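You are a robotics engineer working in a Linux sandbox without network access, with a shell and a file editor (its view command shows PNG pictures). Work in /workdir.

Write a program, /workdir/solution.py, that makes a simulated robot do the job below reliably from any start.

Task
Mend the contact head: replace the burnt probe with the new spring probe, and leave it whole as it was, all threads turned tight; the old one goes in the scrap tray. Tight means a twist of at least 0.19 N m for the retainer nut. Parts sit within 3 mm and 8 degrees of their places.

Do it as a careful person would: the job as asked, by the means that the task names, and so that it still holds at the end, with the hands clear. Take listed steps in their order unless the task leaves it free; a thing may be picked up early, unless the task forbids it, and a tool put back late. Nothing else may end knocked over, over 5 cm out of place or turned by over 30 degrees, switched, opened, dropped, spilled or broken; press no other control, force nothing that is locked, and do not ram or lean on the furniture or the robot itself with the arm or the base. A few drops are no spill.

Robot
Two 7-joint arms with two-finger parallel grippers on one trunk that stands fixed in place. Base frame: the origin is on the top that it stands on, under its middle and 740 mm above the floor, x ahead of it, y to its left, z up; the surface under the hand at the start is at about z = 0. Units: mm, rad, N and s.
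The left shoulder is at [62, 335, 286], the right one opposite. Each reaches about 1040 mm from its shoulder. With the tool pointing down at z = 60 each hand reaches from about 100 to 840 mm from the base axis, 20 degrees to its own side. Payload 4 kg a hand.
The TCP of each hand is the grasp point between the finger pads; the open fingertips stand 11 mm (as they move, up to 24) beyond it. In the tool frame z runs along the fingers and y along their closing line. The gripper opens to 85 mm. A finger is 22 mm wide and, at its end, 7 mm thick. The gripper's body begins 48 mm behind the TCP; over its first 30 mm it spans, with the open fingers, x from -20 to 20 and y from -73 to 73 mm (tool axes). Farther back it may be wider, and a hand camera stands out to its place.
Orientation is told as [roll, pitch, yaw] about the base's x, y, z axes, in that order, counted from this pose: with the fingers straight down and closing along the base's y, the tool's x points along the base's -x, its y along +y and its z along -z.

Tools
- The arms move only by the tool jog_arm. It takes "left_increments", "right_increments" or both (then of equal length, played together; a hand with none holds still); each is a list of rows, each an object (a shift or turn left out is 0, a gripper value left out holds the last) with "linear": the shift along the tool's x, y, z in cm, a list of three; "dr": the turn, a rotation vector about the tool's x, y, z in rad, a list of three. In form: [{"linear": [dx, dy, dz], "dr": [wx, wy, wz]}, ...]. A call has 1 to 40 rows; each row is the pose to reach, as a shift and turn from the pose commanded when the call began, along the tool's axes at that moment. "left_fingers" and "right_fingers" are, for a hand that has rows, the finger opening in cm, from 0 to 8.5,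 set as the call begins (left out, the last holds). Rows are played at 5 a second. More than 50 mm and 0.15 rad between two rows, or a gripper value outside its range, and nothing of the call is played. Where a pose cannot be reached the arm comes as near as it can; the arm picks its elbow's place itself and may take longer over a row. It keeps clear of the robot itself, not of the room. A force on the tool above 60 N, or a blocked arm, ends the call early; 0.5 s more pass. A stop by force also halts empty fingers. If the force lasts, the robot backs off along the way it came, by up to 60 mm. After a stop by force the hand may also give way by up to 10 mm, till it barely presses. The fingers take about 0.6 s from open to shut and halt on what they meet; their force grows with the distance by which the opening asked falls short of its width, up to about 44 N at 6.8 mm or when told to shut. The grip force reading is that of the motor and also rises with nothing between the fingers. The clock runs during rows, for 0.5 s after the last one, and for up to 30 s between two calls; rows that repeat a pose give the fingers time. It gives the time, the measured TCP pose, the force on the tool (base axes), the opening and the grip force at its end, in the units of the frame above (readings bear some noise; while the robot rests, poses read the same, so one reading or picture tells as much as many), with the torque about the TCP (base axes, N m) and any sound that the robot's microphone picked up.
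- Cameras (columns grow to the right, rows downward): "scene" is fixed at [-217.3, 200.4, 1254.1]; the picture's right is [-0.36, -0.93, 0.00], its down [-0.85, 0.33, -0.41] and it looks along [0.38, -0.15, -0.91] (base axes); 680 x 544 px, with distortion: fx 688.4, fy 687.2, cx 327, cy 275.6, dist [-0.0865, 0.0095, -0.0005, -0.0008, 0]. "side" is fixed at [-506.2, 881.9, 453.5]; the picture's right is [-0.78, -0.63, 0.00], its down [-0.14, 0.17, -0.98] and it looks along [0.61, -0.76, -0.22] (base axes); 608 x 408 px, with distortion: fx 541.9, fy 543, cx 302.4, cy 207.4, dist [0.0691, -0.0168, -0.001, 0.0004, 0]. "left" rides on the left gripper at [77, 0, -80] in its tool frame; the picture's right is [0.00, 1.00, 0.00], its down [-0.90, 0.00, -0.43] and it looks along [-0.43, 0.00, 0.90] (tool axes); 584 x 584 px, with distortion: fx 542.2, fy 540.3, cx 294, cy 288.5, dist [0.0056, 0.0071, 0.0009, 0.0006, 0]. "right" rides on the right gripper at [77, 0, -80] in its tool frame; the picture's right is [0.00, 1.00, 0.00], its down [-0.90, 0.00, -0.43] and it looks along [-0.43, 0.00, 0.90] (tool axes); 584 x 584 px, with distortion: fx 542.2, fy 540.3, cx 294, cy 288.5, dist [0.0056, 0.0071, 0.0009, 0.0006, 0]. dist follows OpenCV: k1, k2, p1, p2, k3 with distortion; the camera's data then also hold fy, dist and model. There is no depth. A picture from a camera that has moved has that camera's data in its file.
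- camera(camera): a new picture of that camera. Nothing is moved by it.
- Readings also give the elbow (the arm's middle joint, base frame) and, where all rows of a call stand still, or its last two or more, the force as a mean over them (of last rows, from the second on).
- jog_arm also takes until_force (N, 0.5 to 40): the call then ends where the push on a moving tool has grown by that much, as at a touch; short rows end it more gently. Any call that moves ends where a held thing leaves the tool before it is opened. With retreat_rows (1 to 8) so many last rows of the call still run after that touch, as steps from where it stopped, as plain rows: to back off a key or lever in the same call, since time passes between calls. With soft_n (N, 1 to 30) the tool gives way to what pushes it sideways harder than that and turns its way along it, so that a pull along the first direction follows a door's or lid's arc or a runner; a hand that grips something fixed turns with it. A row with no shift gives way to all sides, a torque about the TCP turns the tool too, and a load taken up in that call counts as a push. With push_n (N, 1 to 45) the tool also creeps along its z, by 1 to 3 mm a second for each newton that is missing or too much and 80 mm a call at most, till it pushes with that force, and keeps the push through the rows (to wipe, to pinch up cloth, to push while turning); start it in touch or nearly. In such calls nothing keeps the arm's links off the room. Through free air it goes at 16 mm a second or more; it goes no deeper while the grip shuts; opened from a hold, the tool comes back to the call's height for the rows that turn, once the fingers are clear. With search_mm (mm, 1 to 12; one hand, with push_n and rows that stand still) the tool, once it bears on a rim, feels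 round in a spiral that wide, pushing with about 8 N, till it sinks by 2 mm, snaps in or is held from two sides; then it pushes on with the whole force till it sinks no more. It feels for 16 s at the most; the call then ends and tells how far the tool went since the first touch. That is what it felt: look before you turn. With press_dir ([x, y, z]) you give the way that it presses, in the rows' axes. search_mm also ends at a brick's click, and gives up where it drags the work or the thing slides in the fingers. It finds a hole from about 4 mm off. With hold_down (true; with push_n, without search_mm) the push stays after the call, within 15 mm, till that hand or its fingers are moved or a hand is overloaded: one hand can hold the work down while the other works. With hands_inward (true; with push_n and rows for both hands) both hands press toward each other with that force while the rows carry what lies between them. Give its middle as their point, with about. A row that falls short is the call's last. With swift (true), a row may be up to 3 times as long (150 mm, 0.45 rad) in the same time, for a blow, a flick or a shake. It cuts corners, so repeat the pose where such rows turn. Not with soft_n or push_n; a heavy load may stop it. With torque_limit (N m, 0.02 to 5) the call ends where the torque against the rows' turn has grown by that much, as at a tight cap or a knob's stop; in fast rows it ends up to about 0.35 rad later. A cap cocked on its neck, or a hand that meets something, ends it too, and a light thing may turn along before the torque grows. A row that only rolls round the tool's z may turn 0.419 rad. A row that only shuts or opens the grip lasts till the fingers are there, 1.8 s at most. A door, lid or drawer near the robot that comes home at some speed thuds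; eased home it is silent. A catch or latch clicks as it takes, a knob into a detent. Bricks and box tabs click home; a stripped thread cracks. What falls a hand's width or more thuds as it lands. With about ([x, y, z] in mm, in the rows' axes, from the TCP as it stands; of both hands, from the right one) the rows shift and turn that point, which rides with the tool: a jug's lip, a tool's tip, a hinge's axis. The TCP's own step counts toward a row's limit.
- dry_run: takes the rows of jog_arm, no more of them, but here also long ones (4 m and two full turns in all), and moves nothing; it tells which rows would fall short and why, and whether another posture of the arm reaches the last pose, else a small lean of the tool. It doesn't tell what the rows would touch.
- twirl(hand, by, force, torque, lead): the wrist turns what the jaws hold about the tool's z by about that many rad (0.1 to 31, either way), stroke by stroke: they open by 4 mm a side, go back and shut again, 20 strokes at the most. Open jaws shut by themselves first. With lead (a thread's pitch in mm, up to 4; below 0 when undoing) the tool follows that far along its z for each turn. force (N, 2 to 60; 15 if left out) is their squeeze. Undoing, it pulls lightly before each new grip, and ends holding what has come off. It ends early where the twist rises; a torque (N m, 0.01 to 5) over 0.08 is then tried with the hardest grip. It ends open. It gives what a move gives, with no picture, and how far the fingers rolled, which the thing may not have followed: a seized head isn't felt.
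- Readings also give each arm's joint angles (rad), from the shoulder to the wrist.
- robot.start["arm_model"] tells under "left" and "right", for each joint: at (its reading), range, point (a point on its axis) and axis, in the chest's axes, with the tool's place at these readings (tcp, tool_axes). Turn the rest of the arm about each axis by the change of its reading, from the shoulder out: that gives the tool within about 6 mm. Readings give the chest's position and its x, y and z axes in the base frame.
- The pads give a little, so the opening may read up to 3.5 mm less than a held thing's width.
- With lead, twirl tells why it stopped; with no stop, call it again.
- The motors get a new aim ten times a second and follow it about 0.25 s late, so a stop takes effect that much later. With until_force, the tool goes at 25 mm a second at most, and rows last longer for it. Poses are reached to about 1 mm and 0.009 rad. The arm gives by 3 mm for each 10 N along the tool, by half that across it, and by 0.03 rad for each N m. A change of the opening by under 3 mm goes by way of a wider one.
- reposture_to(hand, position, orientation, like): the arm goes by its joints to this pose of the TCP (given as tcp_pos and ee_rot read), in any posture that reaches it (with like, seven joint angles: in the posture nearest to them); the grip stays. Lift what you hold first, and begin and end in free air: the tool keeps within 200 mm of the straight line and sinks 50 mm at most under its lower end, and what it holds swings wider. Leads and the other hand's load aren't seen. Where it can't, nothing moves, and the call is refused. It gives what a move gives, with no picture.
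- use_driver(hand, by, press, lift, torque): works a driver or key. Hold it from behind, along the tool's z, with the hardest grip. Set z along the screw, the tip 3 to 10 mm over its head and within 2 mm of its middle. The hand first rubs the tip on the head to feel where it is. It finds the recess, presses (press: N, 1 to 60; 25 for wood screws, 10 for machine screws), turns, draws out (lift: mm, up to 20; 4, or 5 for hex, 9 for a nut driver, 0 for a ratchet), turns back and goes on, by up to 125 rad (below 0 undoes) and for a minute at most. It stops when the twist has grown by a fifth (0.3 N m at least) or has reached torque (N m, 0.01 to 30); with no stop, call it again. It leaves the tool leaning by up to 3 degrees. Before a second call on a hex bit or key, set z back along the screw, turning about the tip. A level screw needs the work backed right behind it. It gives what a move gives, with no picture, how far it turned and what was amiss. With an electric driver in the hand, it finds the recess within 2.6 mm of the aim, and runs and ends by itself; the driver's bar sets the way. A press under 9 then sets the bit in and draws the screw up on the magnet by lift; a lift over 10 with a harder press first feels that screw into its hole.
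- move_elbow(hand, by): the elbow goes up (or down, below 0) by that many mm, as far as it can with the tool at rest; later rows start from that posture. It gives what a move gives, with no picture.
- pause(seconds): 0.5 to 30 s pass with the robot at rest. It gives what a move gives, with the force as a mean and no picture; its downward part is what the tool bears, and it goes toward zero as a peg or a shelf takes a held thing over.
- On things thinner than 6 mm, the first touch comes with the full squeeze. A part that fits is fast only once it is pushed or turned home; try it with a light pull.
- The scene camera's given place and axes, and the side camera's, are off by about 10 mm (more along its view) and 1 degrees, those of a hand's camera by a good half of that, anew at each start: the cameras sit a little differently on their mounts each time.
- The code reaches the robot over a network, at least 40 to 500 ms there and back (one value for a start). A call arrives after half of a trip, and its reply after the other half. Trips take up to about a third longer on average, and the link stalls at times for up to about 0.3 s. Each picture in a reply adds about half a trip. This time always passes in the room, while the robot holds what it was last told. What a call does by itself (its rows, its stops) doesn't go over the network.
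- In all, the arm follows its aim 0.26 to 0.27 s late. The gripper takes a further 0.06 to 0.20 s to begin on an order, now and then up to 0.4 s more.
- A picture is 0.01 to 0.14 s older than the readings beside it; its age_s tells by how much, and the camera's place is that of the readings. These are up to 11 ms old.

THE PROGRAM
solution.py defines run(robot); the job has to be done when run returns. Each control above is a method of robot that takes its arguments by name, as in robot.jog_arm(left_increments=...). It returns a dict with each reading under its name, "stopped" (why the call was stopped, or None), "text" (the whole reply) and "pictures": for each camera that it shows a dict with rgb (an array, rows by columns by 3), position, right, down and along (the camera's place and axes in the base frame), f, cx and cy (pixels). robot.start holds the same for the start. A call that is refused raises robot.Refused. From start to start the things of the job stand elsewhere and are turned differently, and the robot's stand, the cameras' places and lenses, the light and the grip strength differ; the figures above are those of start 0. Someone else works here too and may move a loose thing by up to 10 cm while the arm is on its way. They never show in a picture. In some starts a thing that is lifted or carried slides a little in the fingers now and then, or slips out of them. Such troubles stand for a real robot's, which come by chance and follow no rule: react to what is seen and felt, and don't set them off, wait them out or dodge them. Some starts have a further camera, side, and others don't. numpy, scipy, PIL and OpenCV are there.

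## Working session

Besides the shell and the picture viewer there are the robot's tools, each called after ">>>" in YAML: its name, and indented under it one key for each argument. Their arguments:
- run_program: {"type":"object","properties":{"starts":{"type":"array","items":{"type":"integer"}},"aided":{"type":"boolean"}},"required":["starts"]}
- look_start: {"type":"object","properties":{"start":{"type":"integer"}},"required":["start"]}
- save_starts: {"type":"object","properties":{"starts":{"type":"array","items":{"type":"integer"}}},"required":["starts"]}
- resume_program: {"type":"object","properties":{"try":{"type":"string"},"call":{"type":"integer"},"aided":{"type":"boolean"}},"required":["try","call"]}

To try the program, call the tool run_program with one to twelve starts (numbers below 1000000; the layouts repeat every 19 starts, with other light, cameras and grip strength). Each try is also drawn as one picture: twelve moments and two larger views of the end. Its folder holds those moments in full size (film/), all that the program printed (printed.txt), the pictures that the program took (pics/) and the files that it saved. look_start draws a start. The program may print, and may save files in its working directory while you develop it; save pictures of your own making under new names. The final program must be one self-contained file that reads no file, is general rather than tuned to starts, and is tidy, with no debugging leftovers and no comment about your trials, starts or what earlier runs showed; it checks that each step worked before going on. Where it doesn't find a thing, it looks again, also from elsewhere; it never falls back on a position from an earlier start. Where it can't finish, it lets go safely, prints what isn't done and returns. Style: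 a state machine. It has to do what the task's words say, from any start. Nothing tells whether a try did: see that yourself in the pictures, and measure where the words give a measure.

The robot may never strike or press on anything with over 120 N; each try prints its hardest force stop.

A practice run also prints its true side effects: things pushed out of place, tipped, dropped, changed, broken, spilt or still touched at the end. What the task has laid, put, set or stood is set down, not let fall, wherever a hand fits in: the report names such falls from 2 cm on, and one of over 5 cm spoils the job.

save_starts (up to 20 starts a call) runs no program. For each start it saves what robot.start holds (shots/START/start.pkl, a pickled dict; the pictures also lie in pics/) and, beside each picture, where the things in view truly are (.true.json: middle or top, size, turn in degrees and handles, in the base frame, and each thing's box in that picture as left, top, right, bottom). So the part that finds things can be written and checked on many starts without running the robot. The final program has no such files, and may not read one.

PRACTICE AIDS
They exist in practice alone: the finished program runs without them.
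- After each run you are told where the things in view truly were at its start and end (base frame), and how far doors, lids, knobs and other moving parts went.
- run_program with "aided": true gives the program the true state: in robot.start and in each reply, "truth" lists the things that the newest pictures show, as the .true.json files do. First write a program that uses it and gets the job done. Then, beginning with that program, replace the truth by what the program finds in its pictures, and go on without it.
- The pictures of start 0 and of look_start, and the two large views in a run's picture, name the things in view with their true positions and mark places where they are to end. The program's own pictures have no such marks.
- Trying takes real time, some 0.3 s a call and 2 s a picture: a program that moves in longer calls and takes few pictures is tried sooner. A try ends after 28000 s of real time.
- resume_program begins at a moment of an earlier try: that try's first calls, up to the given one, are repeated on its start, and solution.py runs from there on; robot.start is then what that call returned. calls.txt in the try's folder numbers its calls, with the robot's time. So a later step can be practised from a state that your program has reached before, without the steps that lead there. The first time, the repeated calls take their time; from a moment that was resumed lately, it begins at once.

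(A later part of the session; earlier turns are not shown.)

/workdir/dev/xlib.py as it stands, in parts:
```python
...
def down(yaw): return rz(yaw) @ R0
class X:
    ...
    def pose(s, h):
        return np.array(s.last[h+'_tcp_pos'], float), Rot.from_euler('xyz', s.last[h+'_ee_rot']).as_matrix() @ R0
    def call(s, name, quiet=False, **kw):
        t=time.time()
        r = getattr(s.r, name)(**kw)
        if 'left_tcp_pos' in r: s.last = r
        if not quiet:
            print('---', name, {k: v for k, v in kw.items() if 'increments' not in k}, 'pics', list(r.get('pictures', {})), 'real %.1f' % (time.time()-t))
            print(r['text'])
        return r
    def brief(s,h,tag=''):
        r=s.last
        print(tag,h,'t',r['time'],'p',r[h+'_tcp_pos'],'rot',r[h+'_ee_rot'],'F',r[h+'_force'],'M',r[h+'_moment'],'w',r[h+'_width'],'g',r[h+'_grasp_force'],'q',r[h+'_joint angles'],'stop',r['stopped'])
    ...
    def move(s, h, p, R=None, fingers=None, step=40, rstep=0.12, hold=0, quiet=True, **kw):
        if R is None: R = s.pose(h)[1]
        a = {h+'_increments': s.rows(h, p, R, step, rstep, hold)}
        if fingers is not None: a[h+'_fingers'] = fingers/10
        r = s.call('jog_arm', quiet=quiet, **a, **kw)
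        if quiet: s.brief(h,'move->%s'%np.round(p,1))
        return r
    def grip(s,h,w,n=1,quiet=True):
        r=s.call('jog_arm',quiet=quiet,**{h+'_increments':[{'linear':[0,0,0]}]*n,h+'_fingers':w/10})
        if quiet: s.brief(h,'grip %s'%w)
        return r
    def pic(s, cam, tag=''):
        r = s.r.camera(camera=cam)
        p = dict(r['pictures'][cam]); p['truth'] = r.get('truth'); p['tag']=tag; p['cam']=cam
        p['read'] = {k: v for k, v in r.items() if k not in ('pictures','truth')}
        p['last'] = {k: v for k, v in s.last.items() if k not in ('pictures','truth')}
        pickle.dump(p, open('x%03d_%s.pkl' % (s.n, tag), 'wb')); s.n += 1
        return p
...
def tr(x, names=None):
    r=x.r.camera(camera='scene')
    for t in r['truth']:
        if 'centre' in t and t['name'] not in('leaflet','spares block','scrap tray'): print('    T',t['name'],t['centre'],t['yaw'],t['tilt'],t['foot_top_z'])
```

View /workdir/v/m.png

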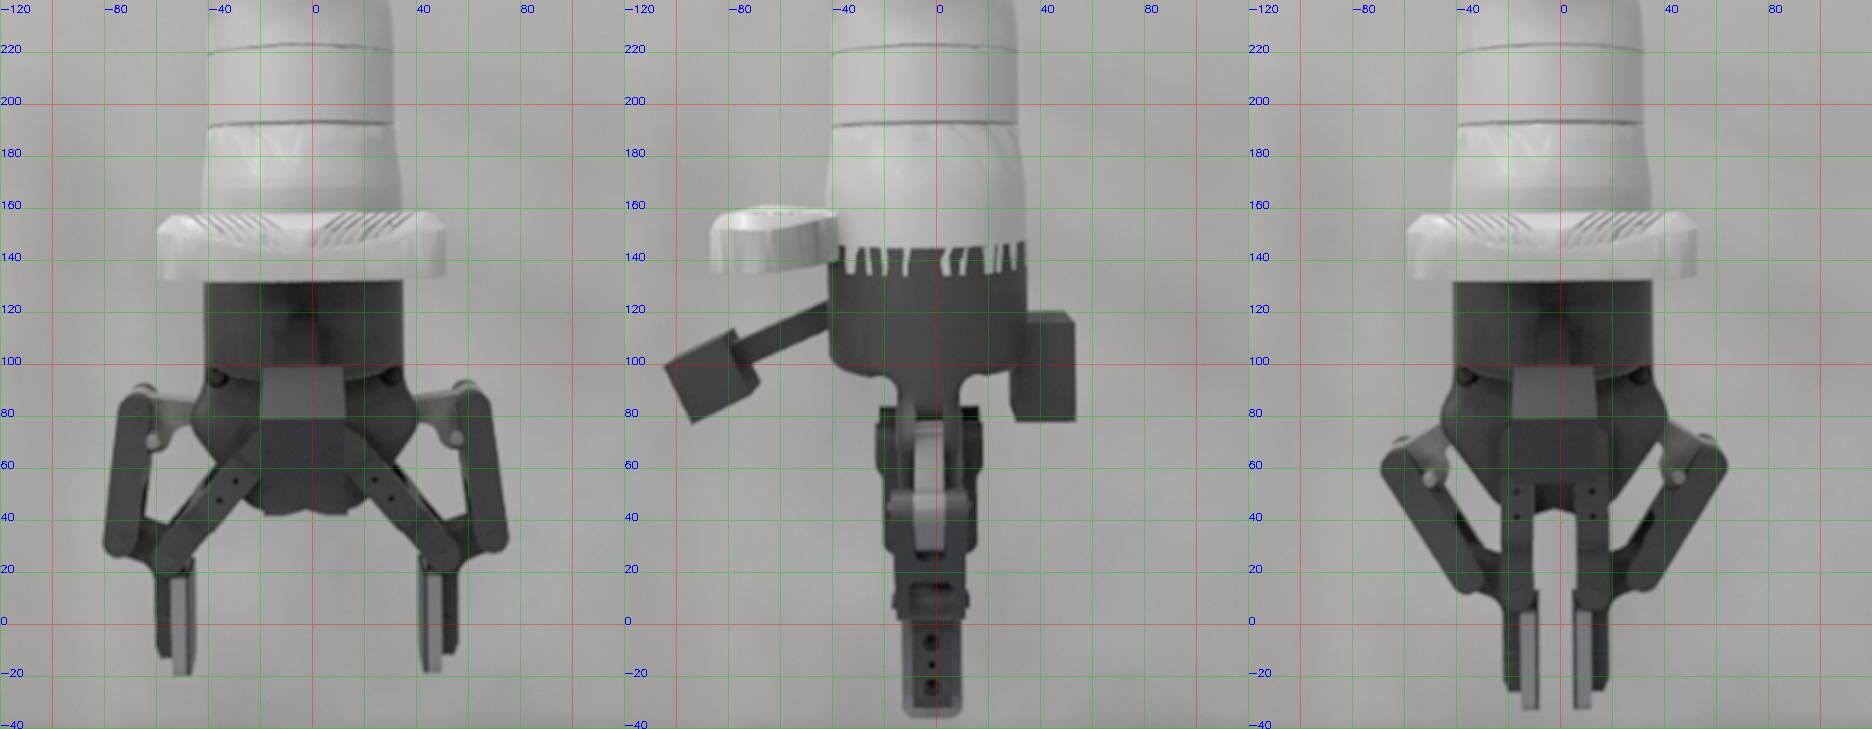

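View /workdir/v/m2.png

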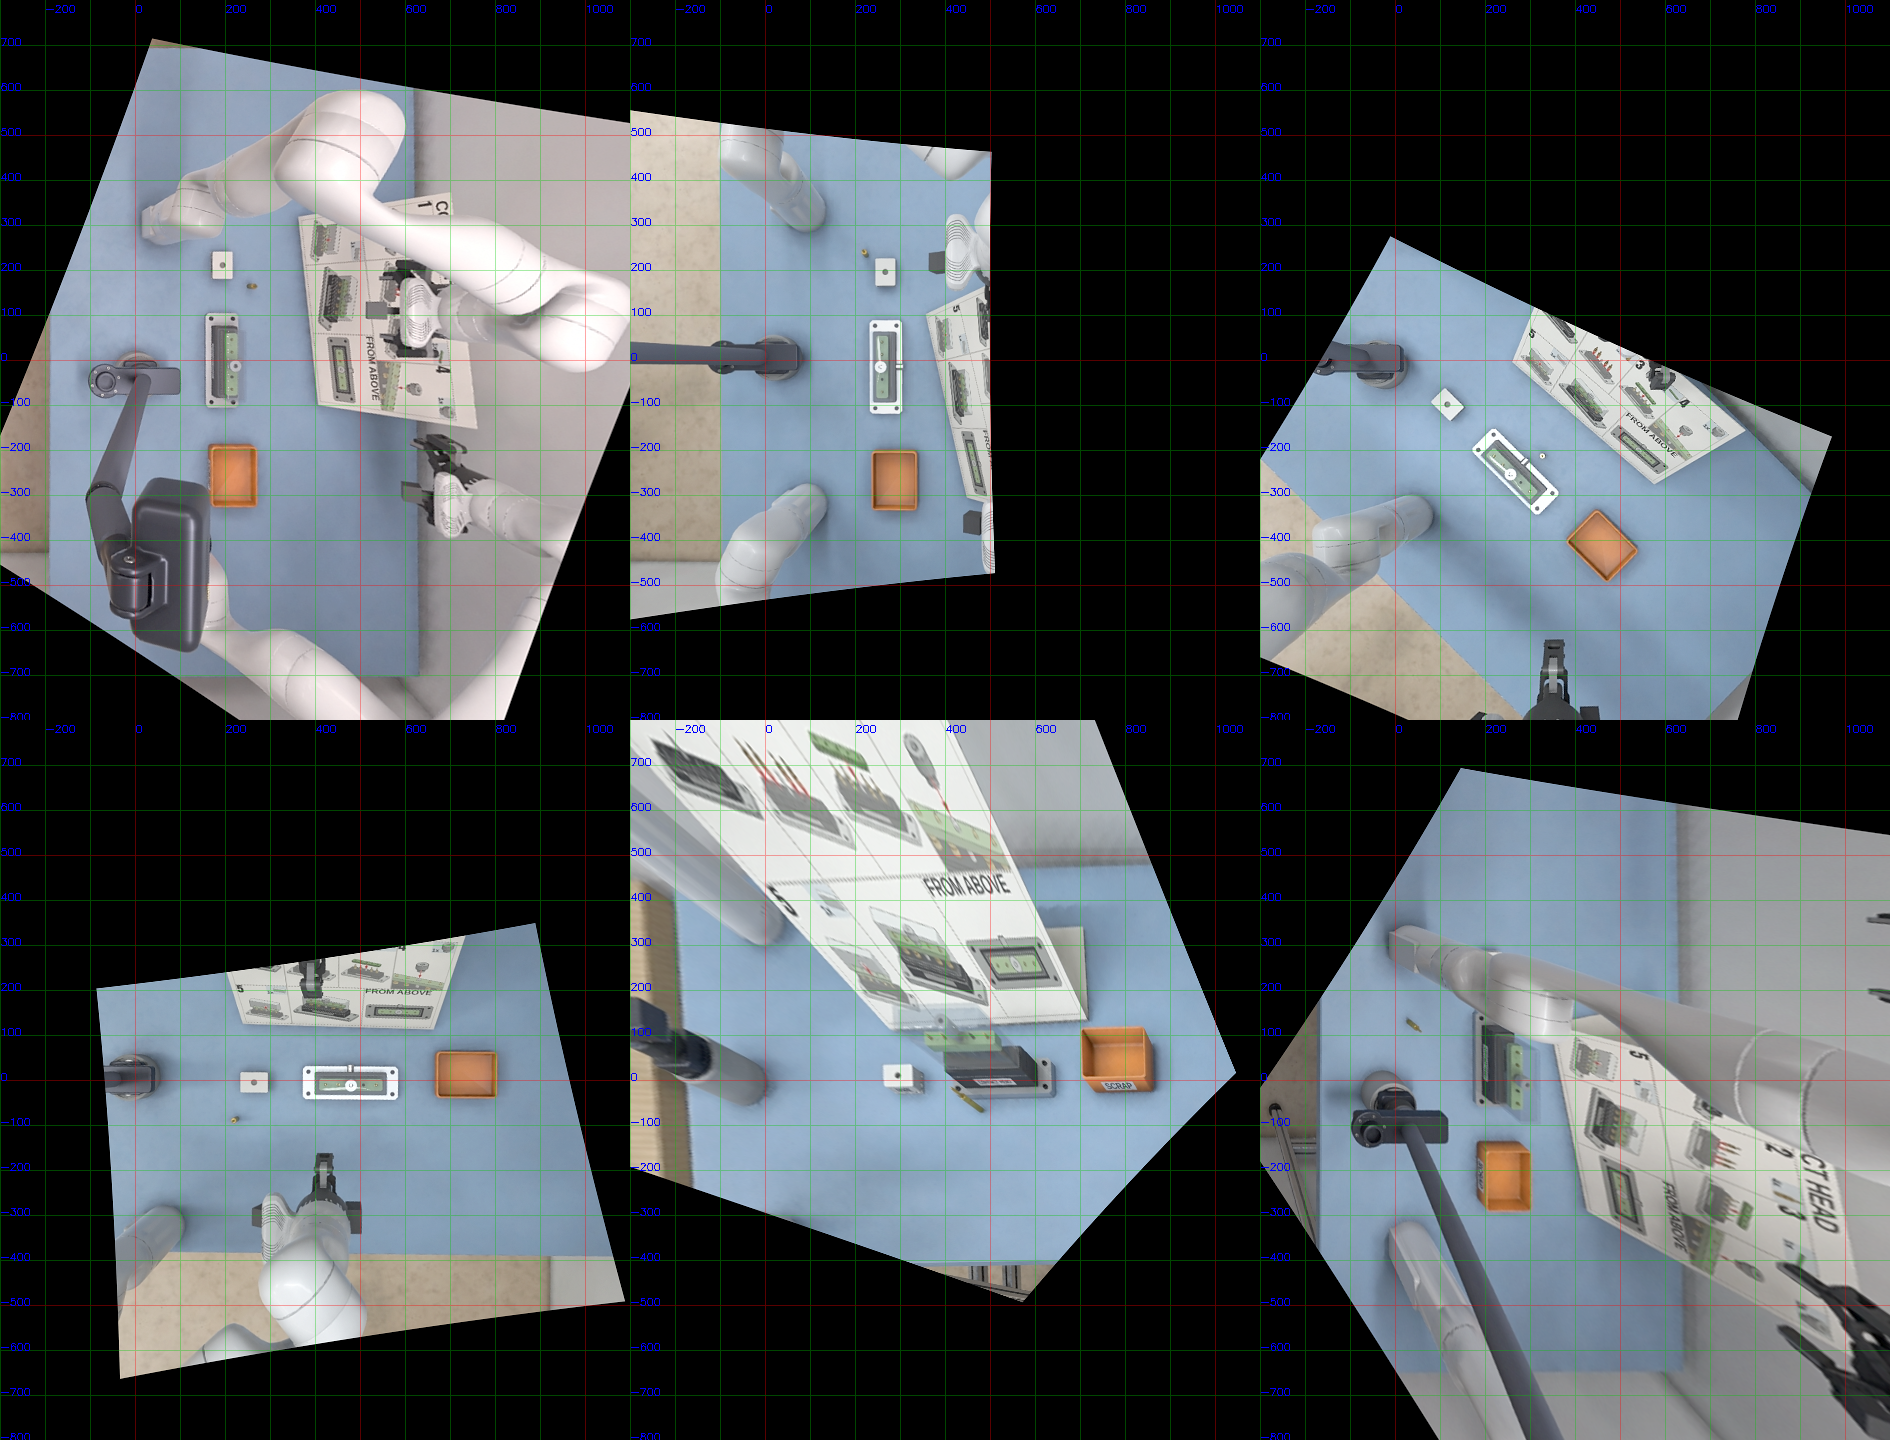

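```bash
cd /workdir/dev && cat >> xlib.py <<'EOF'
def fine(x,h,p,R,**kw):
    x.move(h,p,R,**kw)
    for k in range(2):
        e=np.array(p)-x.pose(h)[0]
        if np.abs(e[:2]).max()<0.6: break
        x.move(h,p,R)
def rel(x,h,d,step=2,**kw):
    p,R=x.pose(h); return x.move(h,p+np.array(d,float),R,step=step,**kw)
EOF
cat > e7.py <<'EOF'
def run(robot):
    x = X(robot)
    h='right'
    c = np.array([470,-10,0.]); D=down(-np.pi)
    x.call('pause',quiet=True,seconds=0.5)
    x.move(h,[219,-92,130],down(-np.pi/2),fingers=35)
    x.move(h,[219,-92,100],D)
    fine(x,h,[219,-92,41],D,step=15)
    x.pic(h,'s_at')
    x.grip(h,0)
    rel(x,h,[0,0,100],15)
    x.pic(h,'s_up')
    x.move(h,c+[26,0,141],D,step=20)
    for off in ([2.5,0],[1.5,0],[0,1.5],[0,0]):
        fine(x,h,c+[26+off[0],off[1],96],D,step=10)
        x.pic(h,'s_over')
        rel(x,h,[0,0,-26],1.5,until_force=6)
        x.call('pause',quiet=True,seconds=0.5); x.brief(h,'  offset %s'%off)
        if off[0]==2.5:
            r=x.call('jog_arm',right_increments=[{'linear':[0,0,0]}]*3,push_n=8,search_mm=4)
    x.grip(h,30)
    rel(x,h,[0,0,70],15)
    x.pic(h,'s_in')
    tr(x)
    x.move(h,[440,-200,140],D,fingers=45)
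    x.pic(h,'r_look')
    fine(x,h,[440,-200,25.5],D,step=15)
    x.grip(h,0)
    rel(x,h,[0,0,110],15)
    x.move(h,c+[0,0,135],D,step=20)
    tr(x)
    for off in ([3,0],[2,0],[0,2],[0,0]):
        fine(x,h,c+[off[0],off[1],113],D,step=10)
        x.pic(h,'r_over')
        rel(x,h,[0,0,-30],1.5,until_force=6)
        x.call('pause',quiet=True,seconds=0.5); x.brief(h,'  offset %s'%off)
    x.grip(h,45)
    rel(x,h,[0,0,70],15)
    x.pic(h,'r_in')
    tr(x)
    x.move(h,[470,-121,140],D,fingers=45)
    x.pic(h,'n_look')
    fine(x,h,[470,-121,33],D,step=15)
    x.grip(h,0)
    rel(x,h,[0,0,110],15)
    x.move(h,c+[0,0,135],D,step=20)
    for off in ([3,0],[2,0],[1,0],[0,0]):
        fine(x,h,c+[off[0],off[1],122],D,step=10)
        x.pic(h,'n_over')
        rel(x,h,[0,0,-20],1.5,until_force=4)
        x.call('pause',quiet=True,seconds=0.5); x.brief(h,'  offset %s'%off)
    for k in range(4):
        r=x.call('twirl',hand=h,by=31,force=15,lead=1.25,torque=0.3)
        tr(x)
        if r['stopped'] or 'stopped' in r['text']: break
    x.pic(h,'n_in')
EOF
cat xlib.py e7.py > ../solution.py
```

```text
(no output)
```

>>> resume_program:
  try: "005_start9"
  call: 125
  aided: true

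```text
start 9: the program ran to its end; ended at 695 s after 102 calls; force stops 0; side effects: none; picture: runs/008_start9/film.png
truly, at the start (base frame, mm): spring probe middle [418.0, -10.0, 55.0], turned 0.0 degrees; spring probe middle [444.0, -10.0, 55.0], turned 0.0 degrees; spring probe middle [219.0, -92.0, 23.0], turned 57.0 degrees; spring probe middle [522.0, -10.0, 55.0], turned 0.0 degrees; probe retainer middle [470.0, -10.0, 67.0], turned 0.0 degrees; retainer nut middle [470.0, -10.0, 83.0], turned 0.0 degrees; probe guard middle [470.0, -10.0, 71.0], turned 0.0 degrees; burnt probe middle [496.0, -10.0, 55.0], turned 0.0 degrees; scrap tray top [720.0, 10.0, 4.0], turned 0.0 degrees; leaflet middle [445.0, 209.0, 133.0], turned -1.0 degrees; spares block middle [260.0, -10.0, 8.0], turned 0.0 degrees; scrap tray middle [720.0, 10.0, 15.0], turned 0.0 degrees
truly, at the end (base frame, mm): spring probe middle [418.0, -10.0, 55.0], turned 0.0 degrees; spring probe middle [444.0, -10.0, 55.0], turned -1.0 degrees; spring probe middle [496.0, -10.0, 55.0], turned 56.0 degrees; spring probe middle [522.0, -10.0, 55.0], turned 0.0 degrees; probe retainer middle [471.0, -10.0, 67.0], turned 0.0 degrees; retainer nut middle [470.0, -10.0, 83.0], turned 22.0 degrees; probe guard middle [569.0, -160.0, 31.0], turned 0.0 degrees; burnt probe middle [700.0, -1.0, 27.0], turned -2.0 degrees; scrap tray top [720.0, 10.0, 4.0], turned 0.0 degrees; leaflet middle [445.0, 209.0, 133.0], turned -1.0 degrees; spares block middle [260.0, -10.0, 8.0], turned 0.0 degrees; scrap tray middle [720.0, 10.0, 15.0], turned 0.0 degrees
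: [0.01, -0.02, 0.02]
left_width: 85.4
left_grasp_force: 0.0
left_joint angles: [-0.19, 0.204, -0.67, 1.496, 0.127, 1.485, 2.662]
left_elbow: [138.3, 353.1, 697.3]
right_tcp_pos: [469.7, -10.0, 107.0]
right_ee_rot: [-0.009, 0.005, 0.356]
right_force: [0.3, 0.0, 0.8]
right_mean force: [0.17, 0.08, -0.12]
right_moment: [-0.02, 0.01, 0.0]
right_width: 35.1
right_grasp_force: 0.1
right_joint angles: [1.096, 0.798, 0.754, 1.538, -0.59, 1.052, -2.978]
right_elbow: [205.8, -63.4, 577.2]
chest position: [0.1, 0.0, 285.9]
chest axes: [[1.0, 0.0, 0.0], [0.0, 1.0, 0.0], [0.0, 0.0, 1.0]]
fingers rolled: 15.708
strokes: 6
    T spring probe [418.0, -10.0, 55.0] 0.0 0 [32.0, 78.0]
    T spring probe [444.0, -10.0, 55.0] -1.0 0 [32.0, 78.0]
    T spring probe [496.0, -10.0, 55.0] 56.0 0 [32.0, 78.0]
    T spring probe [522.0, -10.0, 55.0] 0.0 0 [32.0, 78.0]
    T probe retainer [471.0, -10.0, 67.0] 0.0 0 [62.0, 72.0]
    T retainer nut [470.0, -10.0, 84.0] -92.0 0 [73.0, 96.0]
    T probe guard [569.0, -160.0, 31.0] 0.0 0 [0.0, 62.0]
    T burnt probe [700.0, -1.0, 27.0] -2.0 0 [4.0, 50.0]
--- twirl {'hand': 'right', 'by': 31, 'force': 15, 'lead': 1.25, 'torque': 0.3} pics [] real 49.0
time: 694.0
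left_tcp_pos: [413.4, 201.1, 363.3]
left_ee_rot: [0.0, 0.0, 0.0]
left_force: [0.2, -0.3, 0.7]
left_mean force: [-0.03, 0.08, -0.06]
left_moment: [-0.02, 0.02, -0.01]
left_width: 85.4
left_grasp_force: 0.0
left_joint angles: [-0.19, 0.204, -0.67, 1.496, 0.127, 1.485, 2.662]
left_elbow: [138.3, 353.1, 697.3]
right_tcp_pos: [469.7, -10.1, 105.9]
right_ee_rot: [0.007, 0.003, 3.132]
right_force: [-0.6, 0.7, 0.0]
right_mean force: [-0.11, -0.11, -0.11]
right_moment: [0.03, -0.01, -0.02]
right_width: 35.1
right_grasp_force: 0.0
right_joint angles: [0.679, 0.7, 0.024, 1.527, -0.01, 0.916, -0.663]
right_elbow: [275.6, -162.2, 605.8]
chest position: [0.1, 0.0, 285.9]
chest axes: [[1.0, 0.0, 0.0], [0.0, 1.0, 0.0], [0.0, 0.0, 1.0]]
fingers rolled: 4.485
strokes: 4
stopped: the twist at the wrist rose to the torque asked for
    T spring probe [418.0, -10.0, 55.0] 0.0 0 [32.0, 78.0]
    T spring probe [444.0, -10.0, 55.0] -1.0 0 [32.0, 78.0]
    T spring probe [496.0, -10.0, 55.0] 56.0 0 [32.0, 78.0]
    T spring probe [522.0, -10.0, 55.0] 0.0 0 [32.0, 78.0]
    T probe retainer [471.0, -10.0, 67.0] 0.0 0 [62.0, 72.0]
    T retainer nut [470.0, -10.0, 83.0] 22.0 0 [72.0, 95.0]
    T probe guard [569.0, -160.0, 31.0] 0.0 0 [0.0, 62.0]
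    T burnt probe [700.0, -1.0, 27.0] -2.0 0 [4.0, 50.0]
```

```bash
cd /workdir/runs/008*; cat printed.txt | grep -v '^left\|chest\|T spring probe .[45][124]\|T probe g\|T burnt' | sed 's/ q \[[^]]*\]//; s/the force on the tool changed.*/FORCE/' | cut -c1-260
```

```text
move->[219 -92 130] right t 383.9 p [218.8, -92.3, 129.8] rot [0.0, 0.0, -1.573] F [-0.2, 0.6, 0.1] M [0.03, 0.01, 0.01] w 35.3 g 0.0 stop None
move->[219 -92 100] right t 387.4 p [219.8, -91.6, 99.7] rot [0.0, 0.007, -3.14] F [0.9, 0.6, 0.1] M [0.01, 0.01, -0.01] w 35.3 g 0.0 stop None
move->[219 -92  41] right t 389.1 p [218.0, -92.3, 40.6] rot [0.005, -0.002, 3.138] F [0.1, 0.3, 0.7] M [-0.02, -0.01, -0.01] w 35.3 g 0.1 stop None
move->[219 -92  41] right t 390.0 p [218.8, -92.3, 42.1] rot [-0.005, -0.004, -3.136] F [-0.6, 0.4, -0.3] M [-0.02, -0.01, -0.02] w 35.3 g 0.0 stop None
grip 0 right t 391.9 p [218.9, -92.2, 42.1] rot [-0.005, -0.004, -3.136] F [-0.9, 0.6, 0.2] M [-0.01, -0.01, -0.01] w 12.0 g 35.8 stop None
move->[218.9 -92.2 142.1] right t 394.1 p [218.3, -91.6, 141.5] rot [-0.005, -0.004, -3.136] F [-0.4, -0.3, 0.2] M [-0.02, 0.02, 0.03] w 12.0 g 35.9 stop None
move->[496. -10. 141.] right t 398.4 p [497.0, -11.8, 141.0] rot [0.002, 0.003, 3.138] F [-0.2, 0.2, -1.2] M [-0.03, 0.0, 0.01] w 12.0 g 35.6 stop None
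move->[498.5 -10.   96. ] right t 400.1 p [498.8, -8.7, 96.7] rot [0.002, 0.005, 3.138] F [0.1, 0.1, 0.0] M [0.02, 0.0, -0.03] w 12.0 g 35.6 stop None
move->[498.5 -10.   96. ] right t 401.2 p [497.8, -10.2, 95.4] rot [-0.005, -0.003, -3.136] F [0.8, 0.3, 0.8] M [0.01, -0.01, 0.04] w 12.0 g 35.9 stop None
move->[498.5 -10.   96. ] right t 402.2 p [498.9, -9.9, 96.3] rot [0.004, -0.002, 3.138] F [0.7, -0.2, -0.5] M [0.0, -0.01, -0.01] w 12.0 g 35.4 stop None
move->[498.9  -9.9  70.3] right t 405.3 p [498.5, -9.2, 88.0] rot [0.004, -0.002, 3.138] F [-0.7, -0.5, 0.7] M [0.01, 0.01, 0.0] w 12.0 g 36.0 stop stopped in row 9 (right hand): FORCE
  offset [2.5, 0] right t 406.7 p [498.8, -10.2, 87.9] rot [0.004, -0.002, 3.138] F [0.0, 0.3, 0.4] M [-0.01, 0.0, -0.01] w 12.0 g 35.8 stop None
--- jog_arm {'push_n': 8, 'search_mm': 4} pics [] real 6.5
time: 412.3
right_tcp_pos: [495.5, -9.5, 74.0]
right_ee_rot: [0.009, -0.007, 3.14]
right_force: [0.3, -1.2, 0.8]
right_mean force: [-0.63, -0.77, 5.95]
right_moment: [0.0, -0.01, -0.01]
right_width: 12.0
right_grasp_force: 35.4
right_joint angles: [0.761, 0.796, 0.22, 1.463, -0.194, 0.915, -0.485]
right_elbow: [284.2, -125.4, 577.9]
right joints allow a turn about the tool's z of: [3.142, -4.363]
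the right tool went since the first touch: [-3.6, 0.3, -13.9]
stopped in row 3 (right hand): it sank and bears again, or is held from two sides; the commanded pose is now the measured one
move->[497.5 -10.   96. ] right t 413.9 p [498.7, -10.9, 96.4] rot [-0.002, -0.002, 3.138] F [-0.4, -0.4, 0.5] M [0.02, -0.01, -0.03] w 12.0 g 36.1 stop None
move->[497.5 -10.   96. ] right t 414.9 p [496.9, -9.0, 95.9] rot [-0.002, -0.002, 3.14] F [-0.1, -0.2, -0.1] M [-0.02, -0.02, 0.04] w 12.0 g 35.5 stop None
move->[497.5 -10.   96. ] right t 415.9 p [497.2, -10.3, 95.9] rot [0.005, 0.009, -3.135] F [-0.4, 0.5, -1.0] M [0.01, -0.01, -0.01] w 12.0 g 35.4 stop None
move->[497.2 -10.3  69.9] right t 419.0 p [497.3, -9.9, 87.7] rot [0.005, 0.009, -3.135] F [-0.1, -0.7, -0.5] M [0.0, 0.02, 0.01] w 12.0 g 35.6 stop stopped in row 9 (right hand): FORCE
  offset [1.5, 0] right t 420.3 p [497.3, -9.8, 87.7] rot [0.005, 0.009, -3.135] F [-0.5, -0.8, -1.0] M [0.01, -0.02, -0.02] w 12.0 g 35.4 stop None
move->[496.   -8.5  96. ] right t 421.4 p [496.1, -8.6, 95.8] rot [-0.002, -0.002, 3.14] F [-0.6, 0.0, -0.5] M [0.03, -0.02, -0.01] w 12.0 g 35.5 stop None
move->[496.1  -8.6  69.8] right t 424.5 p [495.9, -9.8, 86.3] rot [-0.002, -0.002, 3.14] F [-0.1, -1.0, -0.1] M [-0.04, 0.06, -0.02] w 12.0 g 35.6 stop stopped in row 10 (right hand): FORCE
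  offset [0, 1.5] right t 425.8 p [495.9, -9.6, 86.4] rot [0.002, -0.002, 3.138] F [-1.2, -2.9, 0.3] M [-0.11, 0.02, 0.02] w 12.0 g 35.3 stop None
move->[496. -10.  96.] right t 426.8 p [495.9, -9.1, 96.5] rot [-0.002, -0.002, 3.14] F [0.4, -0.1, -0.5] M [0.01, 0.01, 0.02] w 12.0 g 35.9 stop None
move->[496. -10.  96.] right t 427.9 p [496.5, -10.7, 96.1] rot [-0.002, -0.002, 3.138] F [0.5, -0.1, -1.3] M [0.0, -0.01, -0.04] w 12.0 g 35.8 stop None
move->[496. -10.  96.] right t 428.9 p [495.4, -8.9, 95.2] rot [-0.002, -0.002, -3.135] F [0.0, -0.6, 0.3] M [0.01, 0.0, 0.0] w 12.0 g 35.5 stop None
move->[495.4  -8.9  69.2] right t 433.9 p [495.5, -9.9, 73.9] rot [-0.002, -0.002, -3.135] F [-0.3, -1.4, 0.3] M [0.01, 0.0, 0.0] w 12.0 g 35.8 stop stopped in row 18 (right hand): FORCE
  offset [0, 0] right t 435.2 p [495.5, -9.8, 73.9] rot [0.002, -0.002, -3.136] F [-0.7, -2.0, 0.5] M [-0.09, 0.02, 0.0] w 12.0 g 35.9 stop None
grip 30 right t 436.5 p [495.3, -8.6, 73.7] rot [0.002, -0.002, -3.136] F [-0.2, -0.4, -0.2] M [-0.01, -0.02, -0.04] w 30.1 g 0.1 stop None
move->[495.3  -8.6 143.7] right t 438.3 p [496.1, -8.5, 143.2] rot [0.0, 0.0, -3.136] F [0.2, 0.3, -0.1] M [0.0, -0.05, 0.01] w 30.1 g 0.1 stop None
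    T spring probe [496.0, -10.0, 55.0] 56.0 0 [32.0, 78.0]
    T probe retainer [440.0, -199.0, 5.0] 0.0 0 [0.0, 10.0]
    T retainer nut [470.0, -121.0, 12.0] -113.0 0 [0.0, 23.0]
move->[ 440 -200  140] right t 441.2 p [439.1, -201.9, 140.9] rot [0.0, 0.0, -3.136] F [-0.9, 0.6, 0.2] M [-0.04, 0.01, -0.01] w 45.6 g 0.1 stop None
move->[ 440.  -200.    25.5] right t 444.0 p [439.7, -200.0, 25.0] rot [0.002, -0.002, 3.138] F [-1.0, -0.3, -0.6] M [0.02, -0.01, 0.0] w 45.6 g 0.1 stop None
grip 0 right t 445.4 p [439.9, -199.7, 24.8] rot [0.002, 0.0, 3.138] F [0.8, 0.1, -0.6] M [-0.01, -0.03, -0.01] w 24.1 g 35.5 stop None
move->[ 439.9 -199.7  134.8] right t 447.8 p [440.1, -198.6, 134.7] rot [0.002, 0.0, 3.138] F [1.7, 0.6, -0.5] M [-0.01, 0.03, -0.01] w 24.1 g 35.9 stop None
move->[470. -10. 135.] right t 450.6 p [470.2, -10.8, 134.1] rot [0.003, -0.002, 3.138] F [-0.5, 0.8, -0.7] M [-0.03, 0.03, 0.03] w 24.1 g 36.0 stop None
    T spring probe [496.0, -10.0, 55.0] 56.0 0 [32.0, 78.0]
    T probe retainer [471.0, -11.0, 115.0] 0.0 0 [110.0, 120.0]
    T retainer nut [470.0, -121.0, 12.0] -113.0 0 [0.0, 23.0]
move->[473. -10. 113.] right t 452.5 p [473.5, -10.6, 113.0] rot [0.0, 0.007, -3.136] F [-0.4, 0.3, 0.3] M [0.02, 0.0, 0.03] w 24.1 g 36.3 stop None
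move->[473.5 -10.6  83. ] right t 455.9 p [472.9, -9.6, 104.0] rot [0.0, 0.007, -3.136] F [-1.1, -1.0, 0.1] M [-0.03, 0.0, -0.03] w 24.1 g 36.3 stop stopped in row 11 (right hand): FORCE
  offset [3, 0] right t 457.2 p [472.9, -9.6, 104.0] rot [0.0, 0.007, -3.136] F [-0.1, 0.0, -0.1] M [0.0, 0.03, 0.0] w 24.1 g 36.0 stop None
move->[472. -10. 113.] right t 458.2 p [471.7, -10.3, 113.7] rot [-0.007, -0.002, 3.138] F [0.1, -0.2, -0.4] M [0.02, 0.0, 0.03] w 24.1 g 36.1 stop None
move->[471.7 -10.3  83.7] right t 461.5 p [471.8, -9.9, 103.9] rot [-0.007, -0.003, 3.138] F [-0.1, -0.5, 0.4] M [0.0, 0.0, 0.04] w 24.1 g 35.0 stop stopped in row 10 (right hand): FORCE
  offset [2, 0] right t 462.8 p [471.9, -9.8, 103.9] rot [-0.007, -0.002, 3.138] F [-0.4, 1.0, 1.3] M [-0.02, 0.04, 0.0] w 24.1 g 36.2 stop None
move->[470.  -8. 113.] right t 463.8 p [470.4, -8.4, 112.9] rot [0.002, 0.0, 3.138] F [0.2, 0.2, -1.1] M [0.01, 0.06, 0.0] w 24.1 g 35.8 stop None
move->[470.4  -8.4  82.9] right t 467.3 p [469.9, -9.2, 101.5] rot [0.003, -0.003, 3.138] F [-1.0, -2.1, -2.2] M [-0.05, 0.03, 0.01] w 24.1 g 35.3 stop stopped in row 11 (right hand): FORCE
  offset [0, 2] right t 468.6 p [469.9, -9.2, 101.9] rot [0.003, -0.002, 3.138] F [0.0, -1.5, -1.9] M [-0.08, -0.02, -0.01] w 24.1 g 35.4 stop None
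move->[470. -10. 113.] right t 469.7 p [470.0, -9.2, 113.2] rot [-0.002, 0.0, -3.135] F [0.0, 0.0, -0.2] M [0.02, 0.01, 0.01] w 24.1 g 35.9 stop None
move->[470. -10. 113.] right t 470.8 p [470.1, -9.4, 113.2] rot [-0.002, 0.0, 3.14] F [0.5, -0.8, -1.2] M [0.02, 0.01, -0.03] w 24.1 g 35.7 stop None
move->[470.1  -9.4  83.2] right t 476.5 p [470.1, -9.5, 86.5] rot [0.0, 0.0, 3.14] F [-1.1, 0.1, 0.7] M [-0.01, 0.01, -0.04] w 24.1 g 35.7 stop stopped in row 21 (right hand): FORCE
  offset [0, 0] right t 477.8 p [470.1, -9.5, 86.5] rot [0.0, 0.0, 3.14] F [-0.1, 0.5, 0.2] M [-0.01, -0.04, 0.02] w 24.1 g 35.3 stop None
grip 45 right t 479.2 p [470.1, -9.5, 86.5] rot [0.0, 0.0, 3.14] F [0.6, 0.1, -0.8] M [0.02, 0.03, 0.02] w 45.4 g 0.0 stop None
move->[470.1  -9.5 156.5] right t 481.0 p [470.0, -10.8, 158.2] rot [-0.002, 0.002, 3.14] F [0.0, -1.0, -0.4] M [-0.01, 0.0, 0.01] w 45.4 g 0.0 stop None
    T spring probe [496.0, -10.0, 55.0] 56.0 0 [32.0, 78.0]
    T probe retainer [471.0, -10.0, 67.0] 0.0 0 [62.0, 72.0]
    T retainer nut [470.0, -121.0, 12.0] -113.0 0 [0.0, 23.0]
move->[ 470 -121  140] right t 483.3 p [468.5, -121.8, 137.6] rot [0.0, 0.0, 3.14] F [0.1, 0.0, -0.7] M [0.03, -0.06, 0.04] w 45.4 g 0.1 stop None
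move->[ 470 -121   33] right t 486.0 p [470.3, -119.7, 34.0] rot [0.003, -0.002, 3.14] F [-0.2, 0.6, 0.3] M [0.02, -0.03, -0.04] w 45.4 g 0.1 stop None
move->[ 470 -121   33] right t 487.0 p [470.4, -120.4, 32.5] rot [0.002, 0.0, 3.14] F [-0.3, 0.2, -0.4] M [0.02, -0.01, 0.01] w 45.4 g 0.1 stop None
grip 0 right t 489.0 p [470.5, -120.3, 32.5] rot [0.002, 0.0, 3.14] F [0.4, -0.3, -0.1] M [0.02, -0.02, -0.01] w 23.2 g 35.9 stop None
move->[ 470.5 -120.3  142.5] right t 491.4 p [471.2, -120.8, 143.3] rot [0.002, 0.0, 3.14] F [-0.6, 1.0, -0.5] M [-0.02, 0.04, 0.01] w 23.2 g 36.5 stop None
move->[470. -10. 135.] right t 493.4 p [468.9, -10.9, 134.1] rot [-0.003, 0.0, -3.135] F [0.2, 0.2, -0.2] M [0.01, -0.01, -0.03] w 23.2 g 36.3 stop None
move->[473. -10. 122.] right t 494.6 p [473.8, -10.0, 122.5] rot [0.003, 0.002, 3.14] F [0.1, 0.2, 0.3] M [0.01, 0.02, -0.02] w 23.2 g 35.9 stop None
move->[473. -10. 122.] right t 495.6 p [473.1, -9.9, 122.8] rot [0.003, 0.002, 3.14] F [-0.7, -0.4, -0.5] M [-0.04, 0.0, -0.01] w 23.2 g 35.9 stop None
move->[473.1  -9.9 102.8] right t 498.6 p [471.7, -10.1, 111.4] rot [0.002, 0.003, 3.14] F [-0.6, -0.6, -0.4] M [0.01, -0.05, -0.01] w 23.2 g 35.7 stop stopped in row 9 (right hand): FORCE
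  offset [3, 0] right t 499.9 p [471.7, -10.1, 111.4] rot [0.002, 0.003, 3.14] F [-2.5, -0.8, 0.1] M [0.06, -0.11, -0.02] w 23.2 g 35.2 stop None
move->[472. -10. 122.] right t 501.2 p [473.3, -10.5, 122.1] rot [-0.002, -0.003, 3.14] F [0.4, -1.1, -0.7] M [0.02, 0.02, 0.03] w 23.2 g 35.8 stop None
move->[472. -10. 122.] right t 502.2 p [471.8, -9.3, 120.9] rot [-0.002, -0.005, 3.14] F [-0.3, -0.1, -0.7] M [0.02, -0.01, 0.0] w 23.2 g 35.5 stop None
move->[472. -10. 122.] right t 503.2 p [471.7, -9.5, 123.0] rot [-0.003, 0.003, -3.134] F [-0.2, -0.2, -0.1] M [0.01, 0.02, 0.0] w 23.2 g 35.5 stop None
move->[471.7  -9.5 103. ] right t 506.6 p [471.9, -10.0, 111.6] rot [-0.003, 0.005, -3.134] F [0.3, -0.7, 0.1] M [-0.01, -0.09, -0.04] w 23.2 g 35.8 stop stopped in row 11 (right hand): FORCE
  offset [2, 0] right t 507.9 p [471.9, -10.0, 111.6] rot [-0.003, 0.005, -3.134] F [0.1, -2.5, 1.0] M [0.05, -0.04, 0.01] w 23.2 g 35.9 stop None
move->[471. -10. 122.] right t 509.1 p [470.8, -9.2, 122.3] rot [0.007, -0.002, 3.14] F [-0.7, -1.2, -0.6] M [0.03, -0.02, 0.0] w 23.2 g 36.4 stop None
move->[471. -10. 122.] right t 510.1 p [471.4, -10.7, 122.4] rot [-0.004, -0.004, 3.138] F [-0.5, 0.0, 0.5] M [0.02, -0.01, 0.02] w 23.2 g 35.7 stop None
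move->[471. -10. 122.] right t 511.1 p [471.0, -9.8, 121.5] rot [-0.003, 0.005, 3.14] F [0.0, 0.4, 0.6] M [0.01, -0.02, 0.0] w 23.2 g 36.5 stop None
move->[471.   -9.8 101.5] right t 514.3 p [471.9, -10.3, 112.0] rot [-0.003, 0.003, 3.138] F [2.3, -0.1, 1.2] M [-0.01, 0.06, -0.03] w 23.2 g 35.6 stop stopped in row 10 (right hand): FORCE
  offset [1, 0] right t 515.6 p [471.8, -10.3, 112.0] rot [-0.002, 0.003, 3.138] F [2.7, -0.3, 0.8] M [-0.06, 0.06, 0.02] w 23.2 g 35.1 stop None
move->[470. -10. 122.] right t 517.0 p [468.1, -8.5, 121.9] rot [-0.002, 0.003, -3.136] F [-0.9, 0.7, -0.3] M [0.0, 0.0, 0.01] w 23.2 g 35.5 stop None
move->[470. -10. 122.] right t 518.1 p [470.2, -10.7, 121.9] rot [0.009, -0.001, 3.138] F [-0.3, 0.2, -0.2] M [0.03, -0.02, 0.01] w 23.2 g 35.7 stop None
move->[470. -10. 122.] right t 519.1 p [469.9, -10.5, 121.8] rot [-0.005, 0.0, -3.14] F [0.6, -1.6, 0.0] M [0.0, 0.03, 0.0] w 23.2 g 35.5 stop None
move->[469.9 -10.5 101.8] right t 522.3 p [471.6, -10.3, 112.2] rot [-0.004, 0.0, -3.14] F [0.8, 0.1, -0.1] M [0.0, -0.01, 0.01] w 23.2 g 35.8 stop stopped in row 10 (right hand): FORCE
  offset [0, 0] right t 523.6 p [471.5, -10.3, 112.2] rot [-0.004, 0.0, -3.14] F [1.7, 1.1, -1.2] M [-0.03, 0.02, -0.05] w 23.2 g 35.7 stop None
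--- twirl {'hand': 'right', 'by': 31, 'force': 15, 'lead': 1.25, 'torque': 0.3} pics [] real 63.1
time: 584.5
right_tcp_pos: [469.7, -9.9, 109.6]
right_ee_rot: [-0.014, -0.009, 0.356]
right_force: [-0.9, -0.7, 0.6]
right_mean force: [0.11, -0.03, -0.25]
right_moment: [0.02, -0.01, 0.0]
right_width: 35.1
right_grasp_force: 0.1
right_joint angles: [1.114, 0.792, 0.771, 1.55, -0.593, 1.04, -2.974]
right_elbow: [196.1, -59.8, 578.0]
fingers rolled: 15.359
strokes: 6
    T spring probe [496.0, -10.0, 55.0] 56.0 0 [32.0, 78.0]
    T probe retainer [471.0, -10.0, 67.0] 0.0 0 [62.0, 72.0]
    T retainer nut [470.0, -10.0, 87.0] 88.0 0 [76.0, 99.0]
--- twirl {'hand': 'right', 'by': 31, 'force': 15, 'lead': 1.25, 'torque': 0.3} pics [] real 84.6
time: 655.9
right_tcp_pos: [469.7, -10.0, 107.0]
right_ee_rot: [-0.009, 0.005, 0.356]
right_force: [0.3, 0.0, 0.8]
right_mean force: [0.17, 0.08, -0.12]
right_moment: [-0.02, 0.01, 0.0]
right_width: 35.1
right_grasp_force: 0.1
right_joint angles: [1.096, 0.798, 0.754, 1.538, -0.59, 1.052, -2.978]
right_elbow: [205.8, -63.4, 577.2]
fingers rolled: 15.708
strokes: 6
    T spring probe [496.0, -10.0, 55.0] 56.0 0 [32.0, 78.0]
    T probe retainer [471.0, -10.0, 67.0] 0.0 0 [62.0, 72.0]
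    T retainer nut [470.0, -10.0, 84.0] -92.0 0 [73.0, 96.0]
--- twirl {'hand': 'right', 'by': 31, 'force': 15, 'lead': 1.25, 'torque': 0.3} pics [] real 49.0
time: 694.0
right_tcp_pos: [469.7, -10.1, 105.9]
right_ee_rot: [0.007, 0.003, 3.132]
right_force: [-0.6, 0.7, 0.0]
right_mean force: [-0.11, -0.11, -0.11]
right_moment: [0.03, -0.01, -0.02]
right_width: 35.1
right_grasp_force: 0.0
right_joint angles: [0.679, 0.7, 0.024, 1.527, -0.01, 0.916, -0.663]
right_elbow: [275.6, -162.2, 605.8]
fingers rolled: 4.485
strokes: 4
stopped: the twist at the wrist rose to the torque asked for
    T spring probe [496.0, -10.0, 55.0] 56.0 0 [32.0, 78.0]
    T probe retainer [471.0, -10.0, 67.0] 0.0 0 [62.0, 72.0]
    T retainer nut [470.0, -10.0, 83.0] 22.0 0 [72.0, 95.0]
```

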